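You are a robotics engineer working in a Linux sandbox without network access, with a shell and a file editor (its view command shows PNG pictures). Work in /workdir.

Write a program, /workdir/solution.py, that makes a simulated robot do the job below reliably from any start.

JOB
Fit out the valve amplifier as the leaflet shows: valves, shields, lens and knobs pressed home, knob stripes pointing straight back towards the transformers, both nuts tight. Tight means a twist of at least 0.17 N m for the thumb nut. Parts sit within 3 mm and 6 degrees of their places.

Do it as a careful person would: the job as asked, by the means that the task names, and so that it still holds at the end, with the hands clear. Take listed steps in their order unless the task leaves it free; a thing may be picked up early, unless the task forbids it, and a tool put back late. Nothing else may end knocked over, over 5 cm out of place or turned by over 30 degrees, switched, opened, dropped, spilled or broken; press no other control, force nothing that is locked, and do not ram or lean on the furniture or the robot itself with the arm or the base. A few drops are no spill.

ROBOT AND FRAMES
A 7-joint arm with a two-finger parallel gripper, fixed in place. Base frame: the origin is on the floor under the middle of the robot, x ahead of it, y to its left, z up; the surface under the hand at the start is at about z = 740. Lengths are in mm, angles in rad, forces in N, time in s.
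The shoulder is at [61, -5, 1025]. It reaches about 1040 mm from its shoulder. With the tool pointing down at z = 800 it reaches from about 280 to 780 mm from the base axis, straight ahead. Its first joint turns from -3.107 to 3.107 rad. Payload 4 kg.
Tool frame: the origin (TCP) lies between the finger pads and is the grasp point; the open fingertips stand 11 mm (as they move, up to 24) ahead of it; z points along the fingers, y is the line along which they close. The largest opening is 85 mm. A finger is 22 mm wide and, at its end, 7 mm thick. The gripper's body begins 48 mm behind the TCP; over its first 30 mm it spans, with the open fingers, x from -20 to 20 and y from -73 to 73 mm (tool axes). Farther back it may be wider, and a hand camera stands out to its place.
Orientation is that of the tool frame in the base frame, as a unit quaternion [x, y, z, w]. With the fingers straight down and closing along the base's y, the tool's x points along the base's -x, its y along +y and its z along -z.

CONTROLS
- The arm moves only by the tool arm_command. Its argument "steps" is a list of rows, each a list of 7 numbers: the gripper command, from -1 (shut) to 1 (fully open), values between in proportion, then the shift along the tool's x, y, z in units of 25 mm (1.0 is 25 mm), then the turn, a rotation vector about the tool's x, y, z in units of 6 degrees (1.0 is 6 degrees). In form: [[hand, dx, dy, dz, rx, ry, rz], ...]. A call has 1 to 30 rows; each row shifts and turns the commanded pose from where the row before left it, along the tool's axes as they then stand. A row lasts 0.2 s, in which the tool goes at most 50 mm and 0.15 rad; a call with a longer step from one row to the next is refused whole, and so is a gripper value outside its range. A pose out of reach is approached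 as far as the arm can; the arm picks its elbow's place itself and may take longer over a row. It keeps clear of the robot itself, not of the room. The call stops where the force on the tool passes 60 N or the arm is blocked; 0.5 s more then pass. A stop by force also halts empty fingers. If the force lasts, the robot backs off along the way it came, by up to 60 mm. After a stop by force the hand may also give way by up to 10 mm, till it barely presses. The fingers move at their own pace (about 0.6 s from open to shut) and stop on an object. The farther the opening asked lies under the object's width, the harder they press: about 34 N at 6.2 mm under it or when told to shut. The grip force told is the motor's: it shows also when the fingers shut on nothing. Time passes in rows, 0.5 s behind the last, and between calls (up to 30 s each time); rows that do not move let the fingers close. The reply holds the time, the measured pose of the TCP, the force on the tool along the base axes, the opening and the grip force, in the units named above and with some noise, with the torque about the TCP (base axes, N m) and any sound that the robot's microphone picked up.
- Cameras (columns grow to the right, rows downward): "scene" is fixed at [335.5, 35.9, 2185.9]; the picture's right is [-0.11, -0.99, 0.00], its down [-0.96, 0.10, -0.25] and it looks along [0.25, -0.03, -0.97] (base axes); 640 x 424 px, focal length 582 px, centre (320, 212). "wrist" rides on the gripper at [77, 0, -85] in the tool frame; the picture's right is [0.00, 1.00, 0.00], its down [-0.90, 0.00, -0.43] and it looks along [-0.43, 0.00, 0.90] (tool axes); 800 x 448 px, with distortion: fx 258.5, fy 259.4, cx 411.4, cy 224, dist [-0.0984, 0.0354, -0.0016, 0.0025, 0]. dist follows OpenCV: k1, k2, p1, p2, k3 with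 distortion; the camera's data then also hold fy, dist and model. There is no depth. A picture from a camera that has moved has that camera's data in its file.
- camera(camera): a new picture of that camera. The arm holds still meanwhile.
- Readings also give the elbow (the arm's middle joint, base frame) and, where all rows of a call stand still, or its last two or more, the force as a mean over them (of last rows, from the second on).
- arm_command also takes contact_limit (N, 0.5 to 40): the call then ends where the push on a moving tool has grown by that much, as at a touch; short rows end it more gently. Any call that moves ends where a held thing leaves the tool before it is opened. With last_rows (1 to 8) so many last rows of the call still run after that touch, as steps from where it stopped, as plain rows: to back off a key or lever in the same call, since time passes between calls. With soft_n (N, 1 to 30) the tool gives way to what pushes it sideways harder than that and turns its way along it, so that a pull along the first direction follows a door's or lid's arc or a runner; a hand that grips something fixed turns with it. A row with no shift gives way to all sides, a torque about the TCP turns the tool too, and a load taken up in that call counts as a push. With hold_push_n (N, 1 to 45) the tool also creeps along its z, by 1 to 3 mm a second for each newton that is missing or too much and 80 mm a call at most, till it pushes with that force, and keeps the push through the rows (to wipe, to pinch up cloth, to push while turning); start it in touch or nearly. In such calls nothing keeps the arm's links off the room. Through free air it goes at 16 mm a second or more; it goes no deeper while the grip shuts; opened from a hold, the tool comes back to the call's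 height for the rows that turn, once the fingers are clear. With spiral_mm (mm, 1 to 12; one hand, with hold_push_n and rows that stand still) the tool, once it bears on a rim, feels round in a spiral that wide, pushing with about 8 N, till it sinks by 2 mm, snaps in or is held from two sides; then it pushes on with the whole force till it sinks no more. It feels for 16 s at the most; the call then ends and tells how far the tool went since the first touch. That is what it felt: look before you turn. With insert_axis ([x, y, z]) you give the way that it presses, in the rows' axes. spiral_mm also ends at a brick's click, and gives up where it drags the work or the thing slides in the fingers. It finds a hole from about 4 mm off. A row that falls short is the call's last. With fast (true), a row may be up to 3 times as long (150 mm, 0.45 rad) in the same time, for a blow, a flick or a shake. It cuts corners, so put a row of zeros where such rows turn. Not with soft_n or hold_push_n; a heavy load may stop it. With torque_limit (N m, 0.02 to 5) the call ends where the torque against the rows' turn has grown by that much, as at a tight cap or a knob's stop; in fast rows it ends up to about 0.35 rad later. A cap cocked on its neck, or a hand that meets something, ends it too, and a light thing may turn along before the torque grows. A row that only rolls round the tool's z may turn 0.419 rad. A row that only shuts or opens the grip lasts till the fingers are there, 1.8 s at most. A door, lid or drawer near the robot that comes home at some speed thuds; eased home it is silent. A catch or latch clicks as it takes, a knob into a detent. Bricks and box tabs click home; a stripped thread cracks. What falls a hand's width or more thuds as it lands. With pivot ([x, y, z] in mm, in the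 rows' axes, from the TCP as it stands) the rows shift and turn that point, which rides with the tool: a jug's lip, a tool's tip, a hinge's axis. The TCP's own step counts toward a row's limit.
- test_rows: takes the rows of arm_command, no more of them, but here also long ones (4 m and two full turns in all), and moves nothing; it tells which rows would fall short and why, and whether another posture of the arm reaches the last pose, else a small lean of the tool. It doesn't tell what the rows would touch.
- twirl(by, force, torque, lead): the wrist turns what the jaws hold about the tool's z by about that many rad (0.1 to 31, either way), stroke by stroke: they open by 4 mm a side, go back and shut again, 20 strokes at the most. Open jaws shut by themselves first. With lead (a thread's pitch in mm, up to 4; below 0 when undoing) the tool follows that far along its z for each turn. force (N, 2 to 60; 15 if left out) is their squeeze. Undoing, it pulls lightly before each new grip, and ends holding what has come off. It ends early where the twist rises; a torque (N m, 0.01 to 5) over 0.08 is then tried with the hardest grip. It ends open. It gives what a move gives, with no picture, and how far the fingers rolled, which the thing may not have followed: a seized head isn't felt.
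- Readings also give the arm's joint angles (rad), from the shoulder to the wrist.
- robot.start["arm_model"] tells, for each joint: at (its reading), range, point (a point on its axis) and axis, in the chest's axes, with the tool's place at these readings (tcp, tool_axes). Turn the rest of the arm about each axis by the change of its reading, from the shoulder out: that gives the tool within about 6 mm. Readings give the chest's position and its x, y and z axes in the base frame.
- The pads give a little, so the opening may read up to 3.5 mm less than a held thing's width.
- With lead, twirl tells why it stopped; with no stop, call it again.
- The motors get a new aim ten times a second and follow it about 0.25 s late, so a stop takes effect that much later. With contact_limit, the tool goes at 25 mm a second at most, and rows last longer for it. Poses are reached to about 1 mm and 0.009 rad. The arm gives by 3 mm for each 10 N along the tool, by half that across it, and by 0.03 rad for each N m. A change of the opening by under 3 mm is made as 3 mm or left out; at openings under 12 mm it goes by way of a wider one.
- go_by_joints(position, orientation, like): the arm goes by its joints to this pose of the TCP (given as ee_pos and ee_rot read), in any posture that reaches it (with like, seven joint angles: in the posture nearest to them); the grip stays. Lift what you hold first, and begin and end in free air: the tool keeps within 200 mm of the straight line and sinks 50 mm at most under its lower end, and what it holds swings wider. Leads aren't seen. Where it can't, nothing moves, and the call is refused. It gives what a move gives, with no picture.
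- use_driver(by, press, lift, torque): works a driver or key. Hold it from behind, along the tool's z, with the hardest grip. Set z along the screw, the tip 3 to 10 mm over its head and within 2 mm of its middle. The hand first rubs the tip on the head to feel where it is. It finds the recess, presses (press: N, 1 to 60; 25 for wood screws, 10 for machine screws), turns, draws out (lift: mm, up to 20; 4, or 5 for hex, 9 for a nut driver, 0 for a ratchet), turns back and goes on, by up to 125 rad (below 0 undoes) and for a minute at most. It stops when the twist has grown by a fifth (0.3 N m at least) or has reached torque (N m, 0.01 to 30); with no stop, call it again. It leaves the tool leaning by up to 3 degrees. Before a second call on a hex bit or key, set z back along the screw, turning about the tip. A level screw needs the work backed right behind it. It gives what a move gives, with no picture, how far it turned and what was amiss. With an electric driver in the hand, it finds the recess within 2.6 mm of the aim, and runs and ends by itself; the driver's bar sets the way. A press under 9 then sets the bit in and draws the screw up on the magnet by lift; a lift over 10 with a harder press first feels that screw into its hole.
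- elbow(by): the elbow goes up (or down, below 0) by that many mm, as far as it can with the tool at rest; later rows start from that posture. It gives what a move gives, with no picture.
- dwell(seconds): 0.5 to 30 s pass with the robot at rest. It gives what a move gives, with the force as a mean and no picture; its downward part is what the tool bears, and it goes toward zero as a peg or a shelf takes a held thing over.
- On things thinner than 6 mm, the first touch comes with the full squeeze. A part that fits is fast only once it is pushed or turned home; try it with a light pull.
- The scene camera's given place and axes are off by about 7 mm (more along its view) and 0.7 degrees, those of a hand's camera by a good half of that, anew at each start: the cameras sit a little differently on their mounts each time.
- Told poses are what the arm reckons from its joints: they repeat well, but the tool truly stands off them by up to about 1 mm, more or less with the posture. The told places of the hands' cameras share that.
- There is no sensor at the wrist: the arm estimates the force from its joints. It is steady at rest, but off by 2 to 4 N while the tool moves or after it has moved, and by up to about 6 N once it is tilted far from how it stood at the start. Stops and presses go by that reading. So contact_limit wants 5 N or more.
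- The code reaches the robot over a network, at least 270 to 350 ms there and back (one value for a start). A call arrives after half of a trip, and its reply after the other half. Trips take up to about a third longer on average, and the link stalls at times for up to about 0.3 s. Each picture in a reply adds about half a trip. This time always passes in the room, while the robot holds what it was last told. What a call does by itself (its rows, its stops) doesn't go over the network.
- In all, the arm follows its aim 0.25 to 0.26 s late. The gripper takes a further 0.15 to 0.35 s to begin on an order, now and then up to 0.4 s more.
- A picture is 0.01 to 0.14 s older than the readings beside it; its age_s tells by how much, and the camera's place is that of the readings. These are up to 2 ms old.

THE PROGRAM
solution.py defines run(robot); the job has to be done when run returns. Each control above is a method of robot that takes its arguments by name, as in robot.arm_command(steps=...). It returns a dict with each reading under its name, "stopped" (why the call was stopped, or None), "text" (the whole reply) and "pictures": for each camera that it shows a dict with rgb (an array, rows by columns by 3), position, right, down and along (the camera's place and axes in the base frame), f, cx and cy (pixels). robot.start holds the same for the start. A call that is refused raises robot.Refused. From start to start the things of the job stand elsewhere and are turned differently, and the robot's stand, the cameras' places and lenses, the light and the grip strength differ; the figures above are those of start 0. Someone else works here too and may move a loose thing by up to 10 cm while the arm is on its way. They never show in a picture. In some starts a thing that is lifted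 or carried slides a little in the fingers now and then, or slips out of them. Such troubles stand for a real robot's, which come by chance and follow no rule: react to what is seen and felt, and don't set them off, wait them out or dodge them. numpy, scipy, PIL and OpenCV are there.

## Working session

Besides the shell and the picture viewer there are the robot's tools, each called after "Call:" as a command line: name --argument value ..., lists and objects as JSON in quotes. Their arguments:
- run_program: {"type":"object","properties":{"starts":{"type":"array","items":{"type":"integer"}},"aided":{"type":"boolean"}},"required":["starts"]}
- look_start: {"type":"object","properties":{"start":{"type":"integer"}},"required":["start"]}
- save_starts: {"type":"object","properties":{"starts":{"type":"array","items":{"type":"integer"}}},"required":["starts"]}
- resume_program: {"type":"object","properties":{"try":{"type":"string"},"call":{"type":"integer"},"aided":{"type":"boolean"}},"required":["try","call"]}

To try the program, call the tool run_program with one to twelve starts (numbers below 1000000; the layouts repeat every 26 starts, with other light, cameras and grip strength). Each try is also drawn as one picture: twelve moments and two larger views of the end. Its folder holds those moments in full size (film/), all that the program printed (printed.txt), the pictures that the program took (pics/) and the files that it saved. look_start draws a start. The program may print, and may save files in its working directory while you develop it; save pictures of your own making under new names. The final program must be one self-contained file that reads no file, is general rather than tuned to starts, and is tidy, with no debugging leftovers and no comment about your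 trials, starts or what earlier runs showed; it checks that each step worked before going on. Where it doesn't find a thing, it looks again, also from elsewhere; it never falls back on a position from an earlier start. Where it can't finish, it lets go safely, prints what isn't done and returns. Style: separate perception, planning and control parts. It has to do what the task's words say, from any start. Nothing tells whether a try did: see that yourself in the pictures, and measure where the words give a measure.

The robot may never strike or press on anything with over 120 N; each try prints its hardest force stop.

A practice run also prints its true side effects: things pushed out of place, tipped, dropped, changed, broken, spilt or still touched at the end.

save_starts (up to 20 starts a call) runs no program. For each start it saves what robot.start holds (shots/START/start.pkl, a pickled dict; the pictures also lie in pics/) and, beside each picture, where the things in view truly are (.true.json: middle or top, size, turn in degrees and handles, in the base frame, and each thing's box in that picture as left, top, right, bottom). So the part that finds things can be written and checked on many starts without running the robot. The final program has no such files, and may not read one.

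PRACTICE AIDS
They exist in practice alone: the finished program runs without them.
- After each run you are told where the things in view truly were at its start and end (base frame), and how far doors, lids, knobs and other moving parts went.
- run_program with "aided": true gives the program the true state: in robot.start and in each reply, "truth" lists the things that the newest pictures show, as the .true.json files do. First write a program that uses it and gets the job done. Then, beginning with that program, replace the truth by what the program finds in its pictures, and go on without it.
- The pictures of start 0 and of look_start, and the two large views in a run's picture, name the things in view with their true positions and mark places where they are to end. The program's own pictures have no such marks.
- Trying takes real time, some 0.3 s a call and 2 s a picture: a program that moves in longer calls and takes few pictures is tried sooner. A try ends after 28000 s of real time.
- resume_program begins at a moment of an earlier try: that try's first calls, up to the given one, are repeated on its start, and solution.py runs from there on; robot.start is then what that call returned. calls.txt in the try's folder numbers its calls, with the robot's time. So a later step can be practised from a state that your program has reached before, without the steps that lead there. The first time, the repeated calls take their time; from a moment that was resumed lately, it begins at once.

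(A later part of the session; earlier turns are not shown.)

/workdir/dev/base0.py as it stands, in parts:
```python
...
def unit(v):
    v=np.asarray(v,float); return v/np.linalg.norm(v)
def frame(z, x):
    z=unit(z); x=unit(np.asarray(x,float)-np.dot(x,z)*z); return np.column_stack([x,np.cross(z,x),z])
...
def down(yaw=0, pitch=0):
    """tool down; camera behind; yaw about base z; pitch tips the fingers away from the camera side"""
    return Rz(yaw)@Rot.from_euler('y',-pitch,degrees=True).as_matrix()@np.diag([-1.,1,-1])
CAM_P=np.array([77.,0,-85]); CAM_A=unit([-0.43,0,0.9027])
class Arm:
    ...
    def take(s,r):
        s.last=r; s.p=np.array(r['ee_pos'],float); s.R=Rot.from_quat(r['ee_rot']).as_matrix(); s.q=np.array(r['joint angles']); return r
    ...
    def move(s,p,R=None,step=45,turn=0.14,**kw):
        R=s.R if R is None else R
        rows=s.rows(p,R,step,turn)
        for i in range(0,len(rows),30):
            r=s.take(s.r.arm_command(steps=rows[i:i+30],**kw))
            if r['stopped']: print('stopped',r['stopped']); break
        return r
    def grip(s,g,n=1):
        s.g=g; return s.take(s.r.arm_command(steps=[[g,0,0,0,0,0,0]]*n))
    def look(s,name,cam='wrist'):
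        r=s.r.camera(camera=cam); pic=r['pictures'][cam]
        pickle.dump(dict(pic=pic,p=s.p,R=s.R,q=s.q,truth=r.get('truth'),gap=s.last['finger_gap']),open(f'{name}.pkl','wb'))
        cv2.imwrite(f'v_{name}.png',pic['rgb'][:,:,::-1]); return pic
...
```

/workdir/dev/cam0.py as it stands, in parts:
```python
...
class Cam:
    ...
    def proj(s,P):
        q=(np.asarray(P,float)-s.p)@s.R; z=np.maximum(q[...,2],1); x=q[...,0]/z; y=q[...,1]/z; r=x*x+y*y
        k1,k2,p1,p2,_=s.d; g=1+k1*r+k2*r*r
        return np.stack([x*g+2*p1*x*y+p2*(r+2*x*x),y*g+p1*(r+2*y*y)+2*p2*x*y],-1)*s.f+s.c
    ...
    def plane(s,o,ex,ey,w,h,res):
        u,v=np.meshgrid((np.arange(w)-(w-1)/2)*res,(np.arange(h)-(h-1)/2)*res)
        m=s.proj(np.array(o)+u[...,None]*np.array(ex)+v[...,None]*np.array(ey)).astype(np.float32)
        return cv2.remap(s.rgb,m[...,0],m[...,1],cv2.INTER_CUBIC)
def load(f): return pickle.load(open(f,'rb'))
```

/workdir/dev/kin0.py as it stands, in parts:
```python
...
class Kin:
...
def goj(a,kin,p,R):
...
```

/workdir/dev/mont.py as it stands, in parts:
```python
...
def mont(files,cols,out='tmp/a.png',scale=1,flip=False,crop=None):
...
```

View /workdir/tmp/a.png

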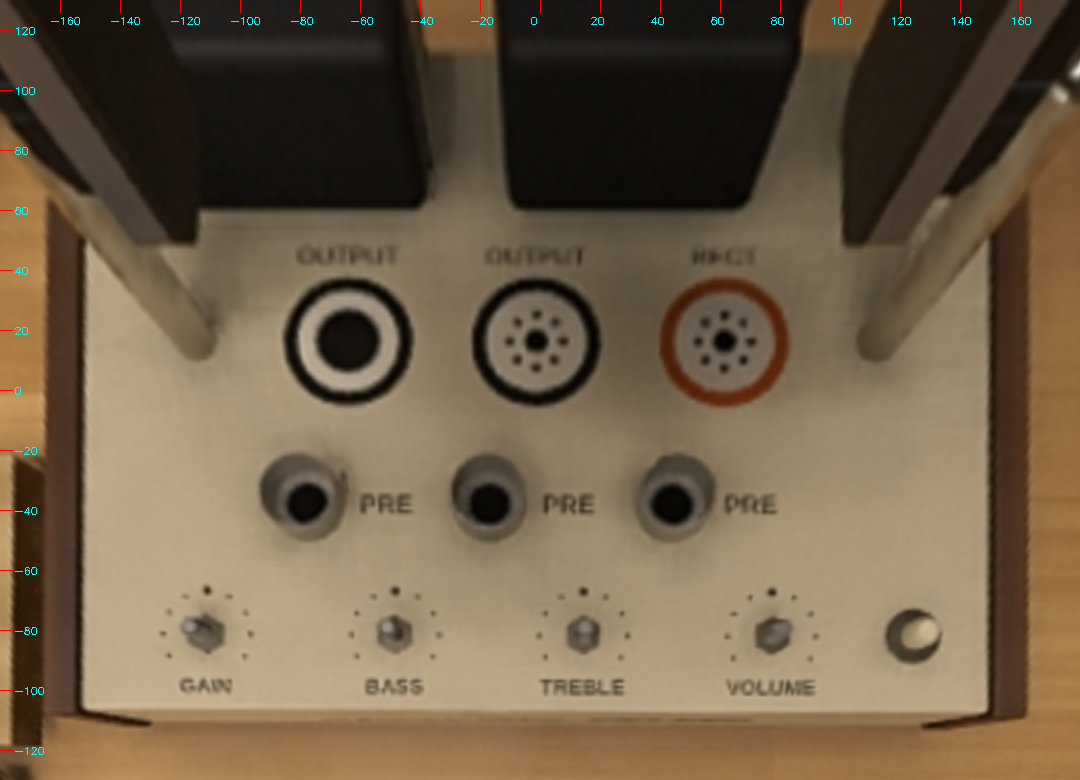

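```bash
cd /workdir; cat > dev/m2.py <<'EOF'
from dev.cam0 import *
from scipy.optimize import least_squares
d='runs/006_start3/'
ids=[0,1,2,3,4,5,6,7,8,10,11,15,16,17]
D={i:load(d+f'amp{i}.pkl') for i in ids}
res=.25
def tmpl(kind):
    n=96 if kind=='ring' else 76
    yy,xx=np.mgrid[-n:n+1,-n:n+1]*res; r=np.hypot(xx,yy)
    if kind=='ring': t=np.where((r>16.8)&(r<21),0,1.); m=(r>12.5)&(r<24)
    else:
        t=np.ones_like(r)
        for k in range(-4,5):
            a=np.radians(33.75*k); t[np.hypot(xx-14.5*np.sin(a),yy+14.5*np.cos(a))<(1.5 if k==0 else .8)]=0
        m=(r>11.5)&(r<18)&(yy<13)
    return cv2.GaussianBlur(t.astype(np.float32),(0,0),2),m.astype(np.float32)
T={k:tmpl(k) for k in('ring','dial')}
F=[('ring',-62,16),('ring',0,16),('ring',62,16),('dial',-110,-81),('dial',-47,-81),('dial',15,-81),('dial',78,-81)]
X=np.array([[675+y,-60-x,785.] for _,x,y in F])
corr=np.zeros(7)
def measure(cam,k,c,s):
    t,m=T[k]; n=t.shape[0]+2*s
    im=cam.plane(c,[0,-1,0],[-1,0,0],n,n,res)[...,2 if k=='ring' else 1].astype(np.float32)
    M=np.nan_to_num(cv2.matchTemplate(im,t,cv2.TM_CCOEFF_NORMED,mask=m),posinf=0,neginf=0); _,sc,_,(u,v)=cv2.minMaxLoc(M)
    if not(0<u<2*s and 0<v<2*s): return None,0
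    du=.5*(M[v,u-1]-M[v,u+1])/(M[v,u-1]-2*M[v,u]+M[v,u+1]); dv=.5*(M[v-1,u]-M[v+1,u])/(M[v-1,u]-2*M[v,u]+M[v+1,u])
    return cam.proj(c+np.array([-(v+dv-s)*res,-(u+du-s)*res,0])),sc
for it,(s,nc) in enumerate([(30,6),(10,6),(6,6),(6,7),(6,9),(6,11),(6,6)]):
    obs=[]
    for i in ids:
        cam=Cam(D[i]['pic'],corr)
        for j,(k,_,_) in enumerate(F):
            uv,sc=measure(cam,k,X[j],s)
            if sc>(.8 if k=='ring' else .55): obs.append((i,j,uv,sc))
    def f(x):
        c=np.r_[x[:nc],np.zeros(max(0,7-nc))]; XX=x[nc:].reshape(-1,3); cams={i:Cam(D[i]['pic'],c) for i in ids}
        return np.concatenate([cams[i].proj(XX[j])-uv for i,j,uv,_ in obs])
    r=least_squares(f,np.r_[np.r_[corr,np.zeros(5)][:nc],X.ravel()],loss='soft_l1',f_scale=.5,x_scale='jac')
    corr=np.r_[r.x[:nc],np.zeros(max(0,7-nc))]; X=r.x[nc:].reshape(-1,3)
    print(len(obs),'rms',np.sqrt(np.mean(r.fun**2)).round(3),np.median(np.abs(r.fun)).round(3),corr.round(4),X[:,2].mean())
print(np.c_[-60-X[:,1],X[:,0]-675,X[:,2]].round(2))
e=r.fun.reshape(-1,2)
for i in ids: 
    k=[n for n,o in enumerate(obs) if o[0]==i]; print(i,len(k),e[k].mean(0).round(2),e[k].std(0).round(2))
np.save('tmp/corr3.npy',corr)
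EOF
python3 -m dev.m2
```

```text
30 rms 0.226 0.127 [-3.6793e+00 -4.2039e+00 -4.0588e+00 -1.2100e-02  7.5000e-03  1.9000e-03
  0.0000e+00] 758.4255898126245
35 rms 0.234 0.166 [-3.8311e+00 -3.9249e+00 -4.1645e+00 -1.1200e-02  8.2000e-03  1.7000e-03
  0.0000e+00] -205.5440976103658
35 rms 0.234 0.165 [-3.8316e+00 -3.9121e+00 -4.1593e+00 -1.1100e-02  8.2000e-03  1.8000e-03
  0.0000e+00] -1339.084949057859
35 rms 0.232 0.167 [-3.8133e+00 -3.8053e+00 -2.5838e+00 -1.0400e-02  8.1000e-03  1.8000e-03
 -6.9000e-03] -3872.3886415127427
35 rms 0.218 0.155 [-3.8987e+00 -3.8746e+00 -2.7820e+00 -1.0900e-02  3.5000e-03  2.0000e-03
 -6.2000e-03 -1.2967e+00  7.0800e-02] 28558.65398899904
35 rms 0.211 0.137 [-3.8089e+00 -3.4572e+00  1.0850e+00 -1.8000e-02  5.8000e-03  2.0000e-03
 -1.5100e-02 -6.3590e-01  2.3436e+00 -9.4200e-02  1.2000e-01] 28528.99708900007
34 rms 0.225 0.17 [-3.6974e+00 -3.6919e+00 -3.8467e+00 -1.0500e-02  7.7000e-03  3.7000e-03
  0.0000e+00] 28524.046312269707
[[-6.1650000e+01  1.1770000e+01  7.9148000e+02]
 [ 3.8000000e-01  1.1390000e+01  7.9151000e+02]
 [ 6.2360000e+01  1.1120000e+01  7.9142000e+02]
 [-2.8881723e+05 -3.1839180e+04  5.2822100e+04]
 [-1.0125870e+05  1.6892464e+05  1.3606013e+05]
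 [ 5.7967140e+04  1.4200821e+05 -6.2516270e+04]
 [-3.9154567e+05  1.6417485e+05  7.0927970e+04]]
0 3 [-0.06 -0.39] [0.04 0.08]
1 3 [-0.31  0.11] [0.15 0.04]
2 3 [-0.06  0.15] [0.06 0.03]
3 3 [0.18 0.25] [0.08 0.05]
4 3 [0.06 0.22] [0.02 0.1 ]
5 3 [-0.24 -0.09] [0.14 0.07]
6 3 [0.23 0.15] [0.11 0.14]
7 3 [-0.09 -0.12] [0.12 0.14]
8 3 [0.21 0.19] [0.17 0.02]
10 2 [-0.09 -0.31] [0.04 0.02]
11 2 [ 0.17 -0.21] [0.1 0.1]
15 1 [ 0.21 -0.56] [0. 0.]
16 1 [ 0.07 -0.17] [0. 0.]
17 1 [-0.23  0.01] [0. 0.]
```

```bash
cd /workdir; cat > dev/m3.py <<'EOF'
from dev.cam0 import *
corr=np.load('tmp/corr3.npy')
d='runs/006_start3/'
ims=[]
for i in (16,):
    im=Cam(load(d+f'amp{i}.pkl')['pic'],corr).plane([675-40,-60,791.5],[0,-1,0],[-1,0,0],1280,640,1/4)
    for x in range(-160,161,10): cv2.line(im,(640+4*x,0),(640+4*x,640 if x%50==0 else 12),(255,0,0)); cv2.putText(im,str(x),(630+4*x,24),0,.3,(0,255,255))
    for y in range(-120,121,10): cv2.line(im,(0,160-4*y),(1280 if y%50==0 else 12,160-4*y),(255,0,0)); cv2.putText(im,str(y),(14,164-4*y),0,.35,(0,255,255))
cv2.imwrite('tmp/a.png',im[...,::-1])
EOF
python3 -m dev.m3
```

```text
(no output)
```

View /workdir/tmp/a.png

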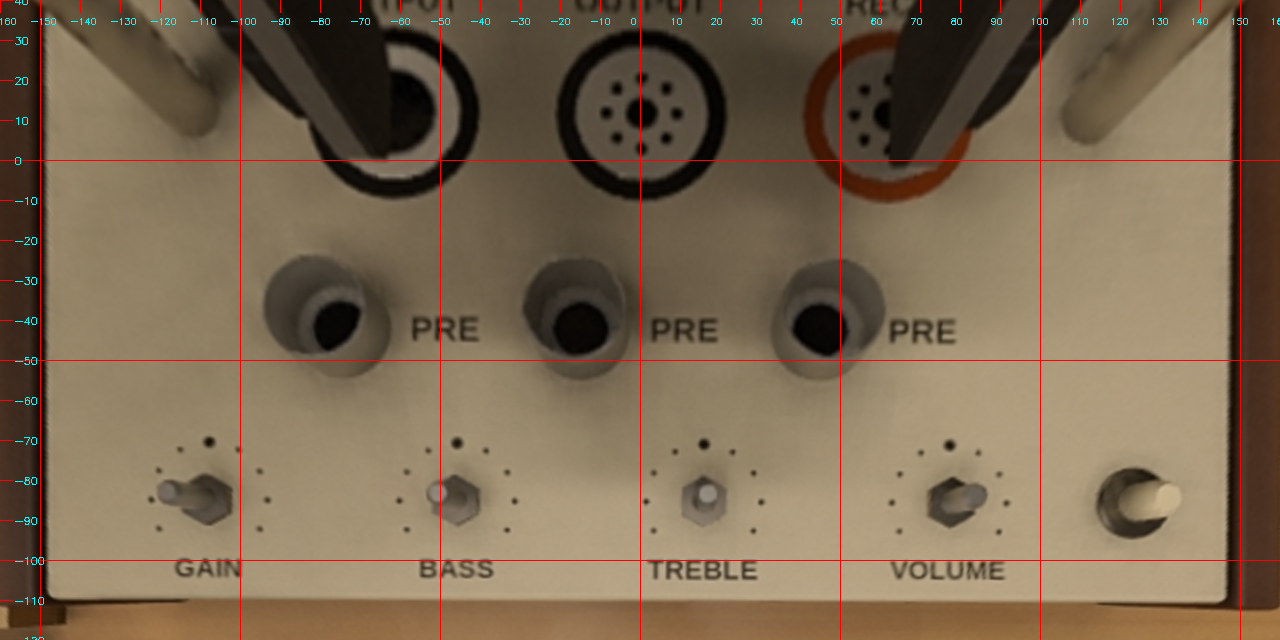

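```bash
cd /workdir; sed -i "s/33.75\*k/30*k/; s/^F=.*/F=[('ring',-62,12),('ring',0,12),('ring',62,12),('dial',-108,-85),('dial',-46,-85),('dial',16,-85),('dial',78,-85)]/; s/785\.\]/791.]/; s/^corr=np.zeros(7)/corr=np.load('tmp\/corr3.npy'); np.set_printoptions(suppress=True,linewidth=200)/; s/\[(30,6)/[(12,6)/" dev/m2.py; python3 -m dev.m2
```

```text
81 rms 0.248 0.184 [-3.4762 -3.5597 -4.2691 -0.0091  0.0069  0.0013  0.    ] 791.0029982156748
80 rms 0.249 0.181 [-3.471  -3.5839 -4.2572 -0.0092  0.0068  0.0013  0.    ] 790.9604355515296
81 rms 0.25 0.182 [-3.4592 -3.5733 -4.2662 -0.0092  0.0068  0.0013  0.    ] 790.9878591177057
80 rms 0.249 0.179 [-3.4571 -3.5406 -4.4488 -0.0091  0.0068  0.0013  0.0011] 791.0043874844674
81 rms 0.227 0.15 [-3.667  -3.7587 -4.0289 -0.0016  0.0049  0.0007 -0.0003 -0.7522 -2.1611] 790.8905778532734
81 rms 0.226 0.155 [-3.6442 -3.7623 -3.7462 -0.0013  0.0045  0.0007 -0.0011 -0.8173 -2.2342 -0.0014  0.0001] 790.8861384459522
80 rms 0.251 0.178 [-3.4545 -3.5797 -4.2785 -0.0091  0.0068  0.0013  0.    ] 790.9510599996071
[[ -61.86   11.75  791.16]
 [   0.33   11.53  790.89]
 [  62.36   11.35  790.94]
 [-108.1   -85.29  791.2 ]
 [ -46.09  -85.41  790.9 ]
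 [  15.99  -85.55  790.81]
 [  77.99  -85.66  790.76]]
0 7 [ 0.02 -0.29] [0.07 0.06]
1 6 [-0.32  0.16] [0.1  0.09]
2 7 [-0.03  0.2 ] [0.12 0.08]
3 7 [0.07 0.13] [0.13 0.2 ]
4 7 [0.   0.19] [0.21 0.21]
5 6 [-0.28 -0.17] [0.12 0.21]
6 7 [0.46 0.17] [0.17 0.08]
7 5 [ 0.08 -0.18] [0.12 0.14]
8 6 [0.39 0.11] [0.19 0.15]
10 2 [ 0.08 -0.33] [0.09 0.1 ]
11 3 [ 0.24 -0.12] [0.1  0.15]
15 6 [-0.12 -0.24] [0.21 0.12]
16 5 [-0.02  0.01] [0.07 0.18]
17 6 [-0.23 -0.03] [0.16 0.14]
```

```bash
cd /workdir; cat > dev/m3.py <<'EOF'
from dev.cam0 import *
from dev.mont import mont
corr=np.array([-3.667,-3.7587,-4.0289,-0.0016,0.0049,0.0007,-0.0003,-0.7522,-2.1611])
d='runs/006_start3/'
def W(x,y,z): return np.array([675+y-.3,-60-x,z])
def side(cam,c,half=22,res=.125):
    v=c-cam.p; v[2]=0; v/=np.linalg.norm(v); ex=np.array([v[1],-v[0],0]); n=int(2*half/res)
    im=cam.plane(c,ex,[0,0,-1],n,n,res)[...,::-1].copy(); im=np.clip(im*1.4,0,255).astype(np.uint8)
    for k in range(-20,21,2):
        p=int(n/2+k/res); L=14 if k%10==0 else 6
        cv2.line(im,(p,n),(p,n-L),(0,0,255)); cv2.line(im,(0,p),(L,p),(0,0,255))
        if k%10==0: cv2.putText(im,str(int(c[2]-k)),(16,p+4),0,.4,(0,255,255))
    for k in range(-20,21,2): im[int(n/2+k/res),n//2]=(0,0,255);im[int(n/2+k/res),n//2+1]=(0,0,255)
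    return im
C={i:Cam(load(d+f'amp{i}.pkl')['pic'],corr) for i in range(18)}
L=[(13,W(-15,-42,800)),(13,W(16,-85,800)),(12,W(124,-85,800)),(12,W(112,12,890)),(14,W(-112,12,890)),(14,W(-75,-42,800)),(10,W(124,-85,800)),(10,W(112,12,890)),(8,W(-112,12,890)),(11,W(-75,-42,800)),(10,W(45,-42,800)),(7,W(78,-85,800))]
mont([side(C[i],c) for i,c in L],4)
EOF
python3 -m dev.m3
```

```text
(no output)
```

View /workdir/tmp/a.png

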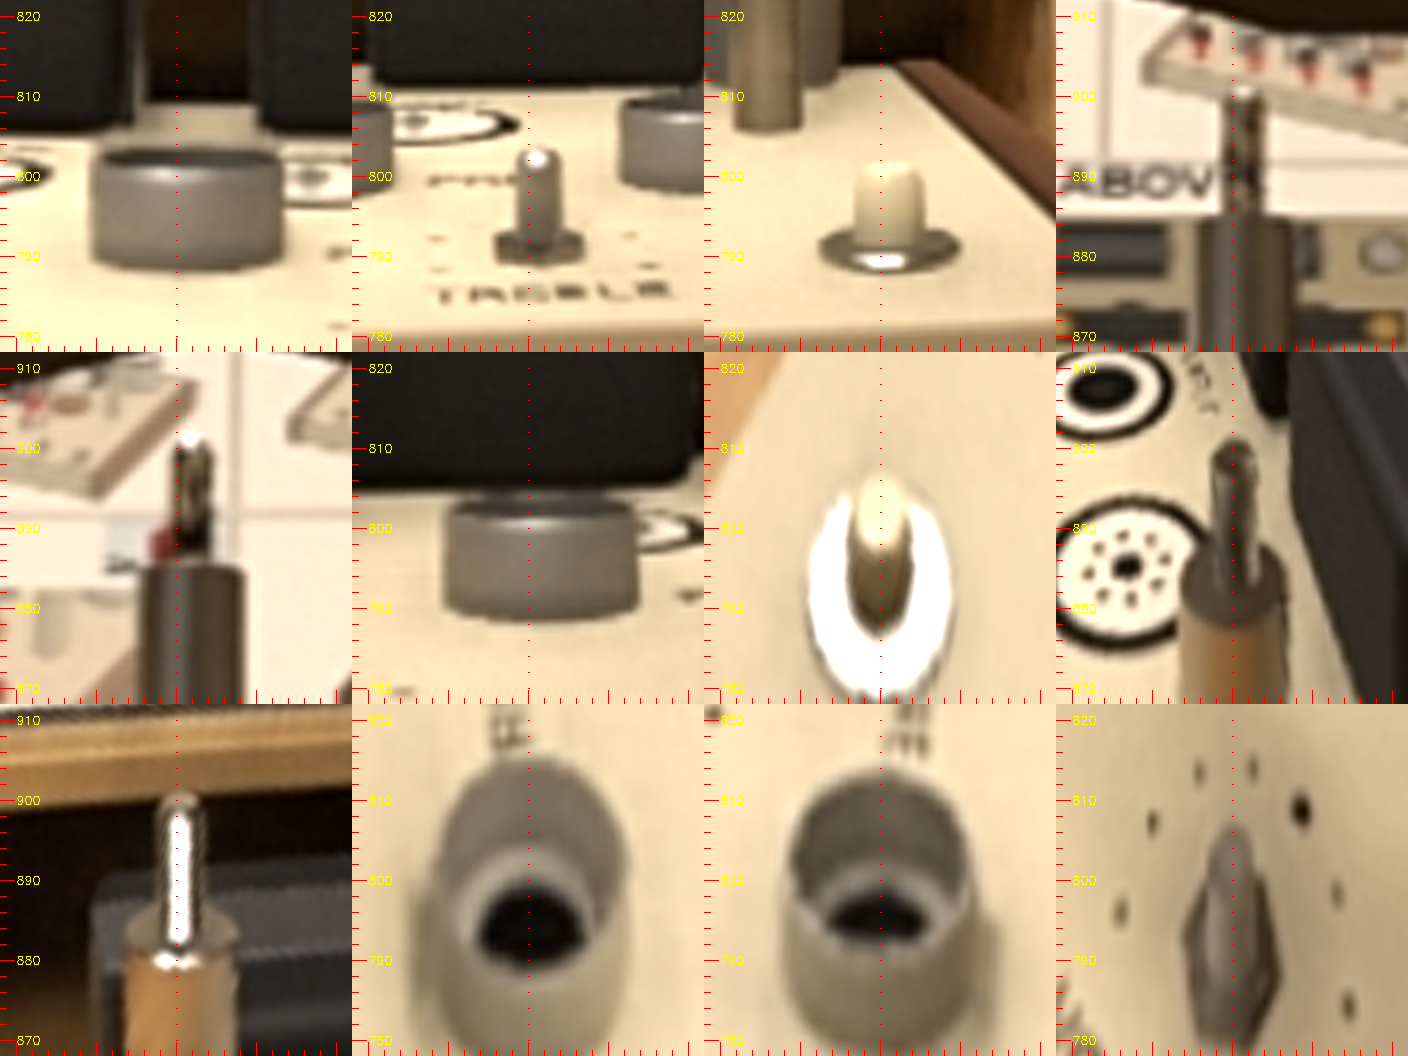

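```bash
cd /workdir; cat > dev/e3.py <<'EOF'
def run(robot):
    a=Arm(robot); k=Kin(robot.start)
    def top(name,c,yaw,h=135,pitch=-8):
        R=down(yaw,pitch); p=np.array(c)+[0,0,h]-R@CAM_P
        goj(a,k,p+[0,0,170],R); a.move(p,R); a.grip(1); a.look(name); a.move(p+[0,0,170],R)
    top('rect',[451,279,758],20)
    top('small',[533,168,750],10,120)
    top('shield',[455,58,754],0,120)
    top('knob',[493,-151,748],0,120)
    top('out',[776,181,755],150,170,-20)
    top('block',[650,240,755],180,220,-20)
    top('guard',[778,-416,755],150,220,-30)
    top('nut',[680,-290,747],180,140,-20)
    top('lens',[609,-497,748],150,120,-20)
    R=down(-20,42); goj(a,k,[600,-440,950],R); a.move([600,-470,800],R); a.look('lens2');a.move([700,-410,810],down(0,42)); a.look('guard2')
    a.move([600,-400,1000]); 
    for i,y in enumerate((-350,-60,250)):
        goj(a,k,[600,y,1100],down(0,15)); a.look(f'room{i}')
EOF
cat dev/base0.py dev/kin0.py dev/e3.py > solution.py
```

```text
(no output)
```

Call:
run_program --starts '[3]'

```text
start 3: the program ran to its end; ended at 142 s after 57 calls; force stops 0; side effects: none; picture: runs/007_start3/film.png
truly, at the start (base frame, mm): valve amplifier middle [675.0, -60.0, 821.0], turned -90.0 degrees; valve guard middle [778.0, -416.0, 757.0], turned -92.0 degrees; small valve middle [533.0, 168.0, 750.0], turned 11.0 degrees; small valve middle [618.0, 392.0, 750.0], turned -129.0 degrees; small valve middle [742.0, 312.0, 750.0], turned 143.0 degrees; output valve middle [834.0, 396.0, 755.0], turned 115.0 degrees; output valve middle [776.0, 181.0, 755.0], turned -96.0 degrees; rectifier valve middle [451.0, 279.0, 758.0], turned 25.0 degrees; valve shield middle [786.0, 274.0, 754.0], turned -40.0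 degrees; valve shield middle [448.0, 92.0, 754.0], turned -114.0 degrees; valve shield middle [463.0, 24.0, 754.0], turned 16.0 degrees; amplifier knob middle [493.0, -151.0, 748.0], turned -172.0 degrees; amplifier knob middle [606.0, -313.0, 748.0], turned -117.0 degrees; amplifier knob middle [666.0, -374.0, 748.0], turned -171.0 degrees; amplifier knob middle [686.0, -443.0, 748.0], turned -86.0 degrees; lamp lens middle [609.0, -497.0, 748.0], turned 84.0 degrees
truly, at the end (base frame, mm): valve amplifier middle [675.0, -60.0, 821.0], turned -90.0 degrees; valve guard middle [778.0, -416.0, 757.0], turned -92.0 degrees; small valve middle [533.0, 168.0, 750.0], turned 11.0 degrees; small valve middle [618.0, 392.0, 750.0], turned -129.0 degrees; small valve middle [742.0, 312.0, 750.0], turned 143.0 degrees; output valve middle [834.0, 396.0, 755.0], turned 115.0 degrees; output valve middle [776.0, 181.0, 755.0], turned -96.0 degrees; rectifier valve middle [451.0, 279.0, 758.0], turned 25.0 degrees; valve shield middle [786.0, 274.0, 754.0], turned -40.0 degrees; valve shield middle [448.0, 92.0, 754.0], turned -114.0 degrees; valve shield middle [463.0, 24.0, 754.0], turned 16.0 degrees; amplifier knob middle [493.0, -151.0, 748.0], turned -172.0 degrees; amplifier knob middle [606.0, -313.0, 748.0], turned -117.0 degrees; amplifier knob middle [666.0, -374.0, 748.0], turned -171.0 degrees; amplifier knob middle [686.0, -443.0, 748.0], turned -86.0 degrees; lamp lens middle [609.0, -497.0, 748.0], turned 84.0 degrees
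goj t 15.8 want [ 0.37  0.76 -0.44  1.05  0.25  1.51  2.74] 0.0 got [ 0.36  0.77 -0.46  1.05  0.27  1.52  2.73] err [-0.4  0.3  0.3] fk [-0.1  0.1  0.2] None
goj t 22.9 want [ 0.04  0.89 -0.68  0.97  0.46  1.56  2.72] 0.0 got [ 0.04  0.89 -0.68  0.97  0.45  1.56  2.73] err [-0.1  0.   0.3] fk [-0.1  0.   0.1] None
goj t 30.2 want [-0.32  0.67 -0.76  1.43  0.4   1.36  2.67] 0.0 got [-0.31  0.66 -0.74  1.43  0.39  1.35  2.68] err [ 0.1 -1.1  0.5] fk [-0.2  0.  -0.1] None
goj t 52.0 want [-0.08  0.69  0.37  1.24 -0.18  1.39 -2.71] 0.0 got [-0.06  0.69  0.41  1.24 -0.21  1.38 -2.69] err [-0.4 -0.3 -0.2] fk [ 0.1  0.3 -0.1] None
goj t 63.0 want [ 0.36  0.89 -0.14  0.72  0.41  1.35 -1.02] 0.0 got [ 0.38  0.89 -0.1   0.72  0.37  1.34 -1.  ] err [-0.   0.7 -0.7] fk [ 0.1 -0.6 -0.2] None
goj t 70.7 want [ 0.59  0.48  0.15  1.31  0.1   1.04 -0.5 ] 0.0 got [ 0.58  0.48  0.14  1.31  0.1   1.04 -0.5 ] err [-0.2  0.   0.5] fk [-0.6  0.8 -0.4] None
goj t 79.6 want [-0.53  0.93 -0.01  0.56  0.01  1.13  0.  ] 0.0 got [-0.52  0.93  0.02  0.55 -0.03  1.13  0.02] err [ 0.5 -0.6 -0.5] fk [-0.2 -0.5  0.8] None
goj t 87.8 want [-0.65  0.68 -0.19  1.27 -0.07  0.9   0.56] 0.0 got [-0.66  0.68 -0.2   1.27 -0.06  0.9   0.55] err [ 0.2 -0.5  0.6] fk [0.3 0.6 0.2] None
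goj t 96.3 want [-0.83  0.79 -0.08  1.11 -0.04  0.91  0.28] 0.0 got [-0.82  0.79 -0.06  1.11 -0.06  0.91  0.29] err [0.9 0.8 0.3] fk [ 0.2 -0.3  0. ] None
goj t 110.0 want [-0.87  0.64 -0.08  1.55 -0.78  0.38 -2.02] 0.0 got [-0.86  0.64 -0.06  1.55 -0.81  0.39 -1.99] err [ 0.  -0.3  0.2] fk [-0.1  0.5 -0.9] None
goj t 119.8 want [-0.62  0.69  0.08  0.73 -0.21  1.52 -2.47] 0.0 got [-0.62  0.69  0.11  0.73 -0.24  1.52 -2.46] err [ 0.  -0.4 -0.7] fk [-0.2  0.1 -0.3] None
goj t 123.8 want [ 0.29  0.4   0.68  1.28 -0.34  1.29 -2.78] 0.0 got [ 0.3   0.4   0.68  1.28 -0.34  1.29 -2.78] err [0.2 0.3 0.3] fk [-0.4 -0.   0. ] None
goj t 141.1 want [0.58 0.52 0.16 1.03 0.03 1.37 2.69] 0.0 got [0.55 0.52 0.1  1.02 0.07 1.37 2.67] err [ 0.4 -0.1 -0.1] fk [-0.5 -0.7  0.3] None
```

```bash
cd /workdir; cat > dev/m3.py <<'EOF'
from dev.cam0 import *
from dev.mont import mont
corr=np.array([-3.667,-3.7587,-4.0289,-0.0016,0.0049,0.0007,-0.0003,-0.7522,-2.1611])
d='runs/007_start3/'
def top(n,c,h,w=110,hh=50,res=1/6):
    cam=Cam(load(d+n+'.pkl')['pic'],corr); h=np.radians(h); ex=np.array([np.cos(h),np.sin(h),0]); ey=np.cross(ex,[0,0,1])
    W,H=int(w/res),int(hh/res)
    im=np.clip(cam.plane(c,ex,ey,W,H,res)[...,::-1]*1.3,0,255).astype(np.uint8).copy()
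    for k in range(-54,55,2):
        L=14 if k%10==0 else 6
        p=int(W/2+k/res); cv2.line(im,(p,H),(p,H-L),(0,0,255)); 
        if k%10==0: cv2.putText(im,str(k),(p-8,H-16),0,.4,(255,0,0)); im[::8,p%W]=(0,0,255)
        p=int(H/2+k/res); cv2.line(im,(0,p),(L,p),(0,0,255))
        if k%10==0 and 0<=p<H: im[p,::8]=(0,0,255)
    print(n,(cam.p-c)@np.array([ex,ey,[0,0,1]]).T)
    return im
mont([top('rect',[451,279,758],-65),top('small',[533,168,750],-79),top('out',[776,181,755],174),top('shield',[448,92,754],-114-90+0),top('shield',[463,24,754],16-90),top('knob',[493,-151,757],-82),top('lens',[609,-497,748],0),top('nut',[680,-290,754],0)],2)
mont([d+'v_'+n+'.png' for n in 'block guard lens2 guard2 room0 room2'.split()],2,'tmp/b.png',flip=True)
EOF
python3 -m dev.m3
```

```text
rect [  3.2979659    5.46097581 136.38886457]
small [  4.27216975   4.90766945 122.01141606]
out [ -5.20662238   0.40642676 173.44698687]
shield [-17.0739503  -33.63856723 121.6226384 ]
shield [-32.75679445   4.21863472 121.6226384 ]
knob [  4.10543062   7.49506996 140.35405885]
lens [  3.40463132  -0.21480133 121.85430269]
nut [  3.21223108  -3.80136836 135.23265436]
```

View /workdir/tmp/a.png

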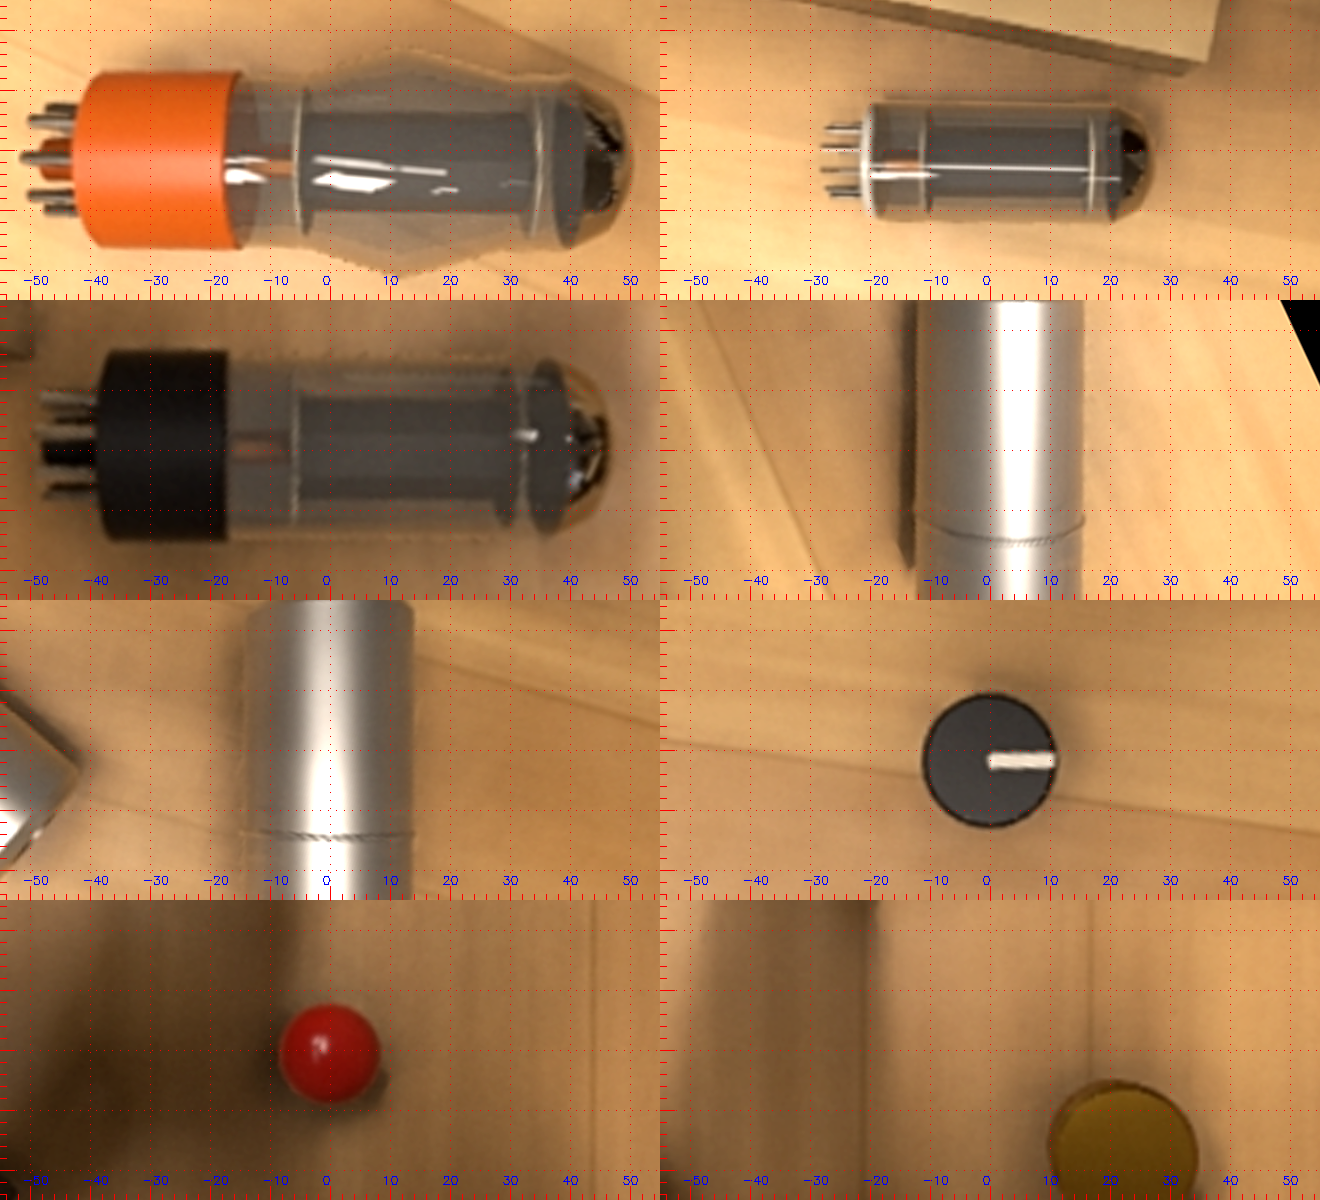

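View /workdir/tmp/b.png

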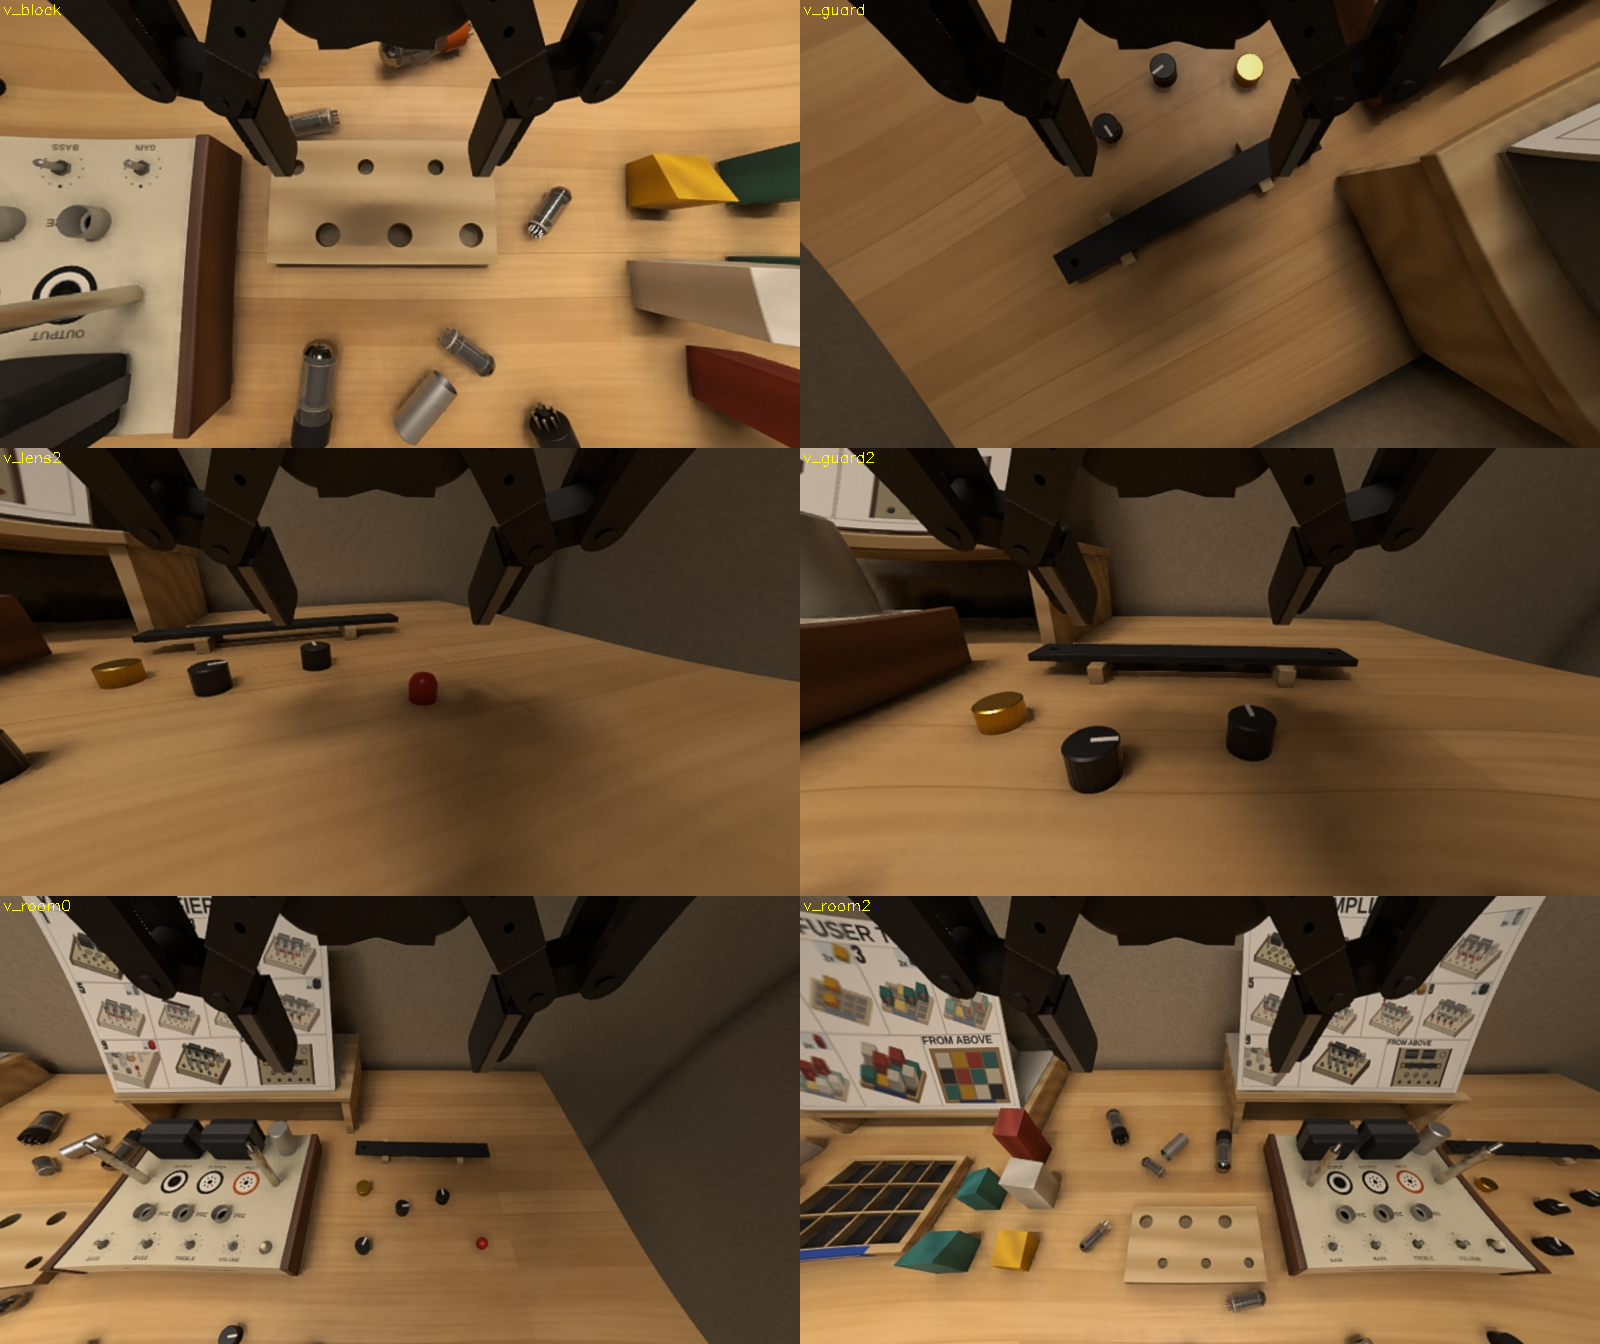

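```bash
cd /workdir; cat > dev/x0.py <<'EOF'

np.set_printoptions(suppress=True,linewidth=200,precision=1)
Z=np.array([0,0,1.])
def hd(a): return np.array([math.cos(math.radians(a)),math.sin(math.radians(a)),0])
def gcmd(gap): return gap/85*2-1
def W(x,y,z): return np.array([675+y-.4,-60-x-.2,791.+z])
def brief(tag,r,ref=0):
    extra=[l for l in r['text'].split('\n') if not l.startswith(('time_s','ee_','wrist_f','torque:','finger','grasp_f','joint','elbow','chest','mean f'))]
    print(tag,'t',r['time_s'],'p',np.array(r['ee_pos'])-ref,'F',r['wrist_force'],'T',r['torque'],'gap',r['finger_gap'],r['grasp_force'],extra)
def truth(a,name,near,tag='',cam='wrist'):
    r=a.r.camera(camera=cam); pic=r['pictures'][cam]
    if tag:
        cv2.imwrite(f'v_{tag}.png',pic['rgb'][:,:,::-1]); pickle.dump(dict(pic=pic,p=a.p,R=a.R,truth=r.get('truth')),open(tag+'.pkl','wb'))
    T=[t for t in r['truth'] if name in t['name']]
    if not T: print('  truth none'); return
    t=min(T,key=lambda t:np.linalg.norm(np.array(t['centre'])-near)); print('  truth',tag,t['centre'],'exp',np.array(near),'yaw',t['yaw'],'tilt',t['tilt'],{k:v for k,v in t.items() if k not in('name','centre','size','yaw','tilt','foot_top_z','box')}); return t
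def exact(a,p,R,n=2):
    for i in range(n):
        a.move(p,R,step=20); a.grip(a.g,2)
        if np.linalg.norm(a.p-p)<.25: break
def pick_lying(a,k,c,u,s,pitch,gap,gz=14):
    uh=unit([u[0],u[1],0]); t=math.radians(pitch)
    R=frame(-uh*math.sin(t)-Z*math.cos(t),-uh*math.cos(t)+Z*math.sin(t)); p=c+s*u-R[:,2]*gz
    goj(a,k,np.r_[(p-R[:,2]*60)[:2],960],R); a.g=gcmd(gap); a.move(p-R[:,2]*60,R); a.move(p-R[:,2]*10,R); exact(a,p,R); brief('at',a.last,p)
    r=a.grip(-1,1); brief('grip',r,p)
    return a.R.T@(c-a.p), a.R.T@u
def place_pose(ct,ut,c,az):
    zt=np.array([0,0,1.]); R=frame(Z,hd(az))@frame(ut,zt).T
    return c-R@ct,R
def push(a,n,rows=10,**kw):
    return a.take(a.r.arm_command(steps=[[a.g,0,0,0,0,0,0]]*rows,hold_push_n=n,insert_axis=list(map(float,a.R.T@-Z)),**kw))
EOF
cat > dev/e4.py <<'EOF'
def run(robot):
    a=Arm(robot); k=Kin(robot.start)
    c=np.array([776,181,755.3]); u=unit(hd(174)-Z*.035)
    ct,ut=pick_lying(a,k,c,u,0,45,50)
    truth(a,'output',a.p+a.R@ct,'a0')
    a.move(a.p+Z*40); truth(a,'output',a.p+a.R@ct,'a1')
    a.move([620,150,1000])
    seat=W(0,12,37)
    p,R=place_pose(ct,ut,seat,0)
    goj(a,k,p+Z*170,R); a.move(p+Z*25,R); exact(a,p+Z*16,R); truth(a,'output',a.p+a.R@ct,'a2'); a.look('s2','scene')
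    for off in ([0,3,0],[0,2,0],[0,1,0],[0,0,0]):
        exact(a,p+Z*14+off,R); brief(f'hover {off}',a.last,p)
        r=a.move(p+off-Z*2,R,step=2,contact_limit=6); brief('touch',r,p)
        truth(a,'output',a.p+a.R@ct)
    for n in (8,12,16,22,30):
        brief(f'push {n}',push(a,n),p); truth(a,'output',a.p+a.R@ct)
    a.move(a.p+Z*0.1); brief('rest',a.last,p)
    brief('open',a.grip(gcmd(45)),p); a.move(a.p-a.R[:,2]*40); truth(a,'output',seat,'a3')
EOF
cat dev/base0.py dev/kin0.py dev/x0.py dev/e4.py > solution.py
```

```text
(no output)
```

Call:
run_program --starts '[3]' --aided true

```text
start 3: the program ran to its end; ended at 89 s after 58 calls; force stops 0; side effects: none; picture: runs/008_start3/film.png
truly, at the start (base frame, mm): valve amplifier middle [675.0, -60.0, 821.0], turned -90.0 degrees; valve guard middle [778.0, -416.0, 757.0], turned -92.0 degrees; small valve middle [533.0, 168.0, 750.0], turned 11.0 degrees; small valve middle [618.0, 392.0, 750.0], turned -129.0 degrees; small valve middle [742.0, 312.0, 750.0], turned 143.0 degrees; output valve middle [834.0, 396.0, 755.0], turned 115.0 degrees; output valve middle [776.0, 181.0, 755.0], turned -96.0 degrees; rectifier valve middle [451.0, 279.0, 758.0], turned 25.0 degrees; valve shield middle [786.0, 274.0, 754.0], turned -40.0 degrees; valve shield middle [448.0, 92.0, 754.0], turned -114.0 degrees; valve shield middle [463.0, 24.0, 754.0], turned 16.0 degrees; amplifier knob middle [493.0, -151.0, 748.0], turned -172.0 degrees; amplifier knob middle [606.0, -313.0, 748.0], turned -117.0 degrees; amplifier knob middle [666.0, -374.0, 748.0], turned -171.0 degrees; amplifier knob middle [686.0, -443.0, 748.0], turned -86.0 degrees; lamp lens middle [609.0, -497.0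, 748.0], turned 84.0 degrees
truly, at the end (base frame, mm): valve amplifier middle [675.0, -60.0, 821.0], turned -90.0 degrees; valve guard middle [778.0, -416.0, 757.0], turned -92.0 degrees; small valve middle [533.0, 168.0, 750.0], turned 11.0 degrees; small valve middle [618.0, 392.0, 750.0], turned -129.0 degrees; small valve middle [742.0, 312.0, 750.0], turned 143.0 degrees; output valve middle [834.0, 396.0, 755.0], turned 115.0 degrees; output valve middle [687.0, -60.0, 829.0], turned 77.0 degrees; rectifier valve middle [451.0, 279.0, 758.0], turned 25.0 degrees; valve shield middle [786.0, 274.0, 754.0], turned -40.0 degrees; valve shield middle [448.0, 92.0, 754.0], turned -114.0 degrees; valve shield middle [463.0, 24.0, 754.0], turned 16.0 degrees; amplifier knob middle [493.0, -151.0, 748.0], turned -172.0 degrees; amplifier knob middle [606.0, -313.0, 748.0], turned -117.0 degrees; amplifier knob middle [666.0, -374.0, 748.0], turned -171.0 degrees; amplifier knob middle [686.0, -443.0, 748.0], turned -86.0 degrees; lamp lens middle [609.0, -497.0, 748.0], turned 84.0 degrees
01, -0.04] gap 31.2 34.8 ["stopped in row 6: the force on the tool changed by as much as was asked; the commanded pose now lies on the row's line, as far along as the tool got"]
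  truth  [687.0, -57.0, 840.0] exp [686.7 -58.1 838.7] yaw 76.0 tilt 0 {}
hover [0, 1, 0] t 57.1 p [ 0.   0.8 13.8] F [1.4, -0.4, -1.4] T [-0.19, 0.11, 0.05] gap 31.2 34.7 []
stopped stopped in row 5: the force on the tool changed by as much as was asked; the commanded pose now lies on the row's line, as far along as the tool got
touch t 59.0 p [-0.6  1.3 10.2] F [2.5, -0.2, -0.3] T [0.02, 0.37, 0.15] gap 31.2 35.0 ["stopped in row 5: the force on the tool changed by as much as was asked; the commanded pose now lies on the row's line, as far along as the tool got"]
  truth  [687.0, -58.0, 839.0] exp [686.  -58.9 838.2] yaw 77.0 tilt 0 {}
hover [0, 0, 0] t 64.2 p [ 0.  -0.1 13.6] F [1.4, -1.0, -0.4] T [-0.03, 0.31, 0.26] gap 31.2 34.7 []
stopped stopped in row 4: the force on the tool changed by as much as was asked; the commanded pose now lies on the row's line, as far along as the tool got
touch t 65.8 p [-0.5 -0.3  9.8] F [0.4, 0.9, -1.9] T [-0.25, 0.02, -0.11] gap 31.2 35.3 ["stopped in row 4: the force on the tool changed by as much as was asked; the commanded pose now lies on the row's line, as far along as the tool got"]
  truth  [688.0, -59.0, 840.0] exp [686.1 -60.5 837.8] yaw 77.0 tilt 0 {}
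push 8 t 69.2 p [-0.6 -0.3  5.6] F [-2.4, 1.4, 7.9] T [-0.37, 0.36, -0.1] gap 31.2 34.7 []
  truth  [687.0, -60.0, 835.0] exp [686.  -60.6 833.6] yaw 77.0 tilt 1 {}
push 12 t 72.7 p [-0.7  0.1  5. ] F [-3.7, 1.2, 11.3] T [-0.4, 0.43, 0.0] gap 31.2 34.5 []
  truth  [687.0, -60.0, 834.0] exp [686.  -60.2 833.1] yaw 77.0 tilt 1 {}
push 16 t 76.1 p [-0.7 -0.2  4.2] F [-3.6, 2.5, 14.6] T [-0.39, 0.48, -0.12] gap 31.2 34.7 []
  truth  [687.0, -60.0, 833.0] exp [686.  -60.4 832.3] yaw 77.0 tilt 1 {}
push 22 t 79.5 p [-0.5 -0.4 -0.7] F [-9.0, 0.8, 21.7] T [-0.15, 0.25, -0.04] gap 31.2 34.8 ['heard: snap']
  truth  [687.0, -60.0, 829.0] exp [686.2 -60.6 827.5] yaw 77.0 tilt 0 {}
push 30 t 83.0 p [-0.5 -0.4 -0.9] F [-13.2, 1.2, 30.5] T [-0.16, 0.15, -0.04] gap 31.2 34.7 []
  truth  [687.0, -60.0, 829.0] exp [686.3 -60.7 827.4] yaw 77.0 tilt 0 {}
rest t 84.6 p [-0.5 -0.4 -1. ] F [-10.2, -1.1, 27.6] T [-0.03, 0.15, 0.22] gap 31.2 34.3 []
open t 86.6 p [ 0.2 -0.5 -1.2] F [2.4, -0.4, -0.1] T [0.07, 0.33, 0.1] gap 45.3 0.1 []
  truth a3 [687.0, -60.0, 829.0] exp [686.6 -60.2 828. ] yaw 77.0 tilt 0 {}
```

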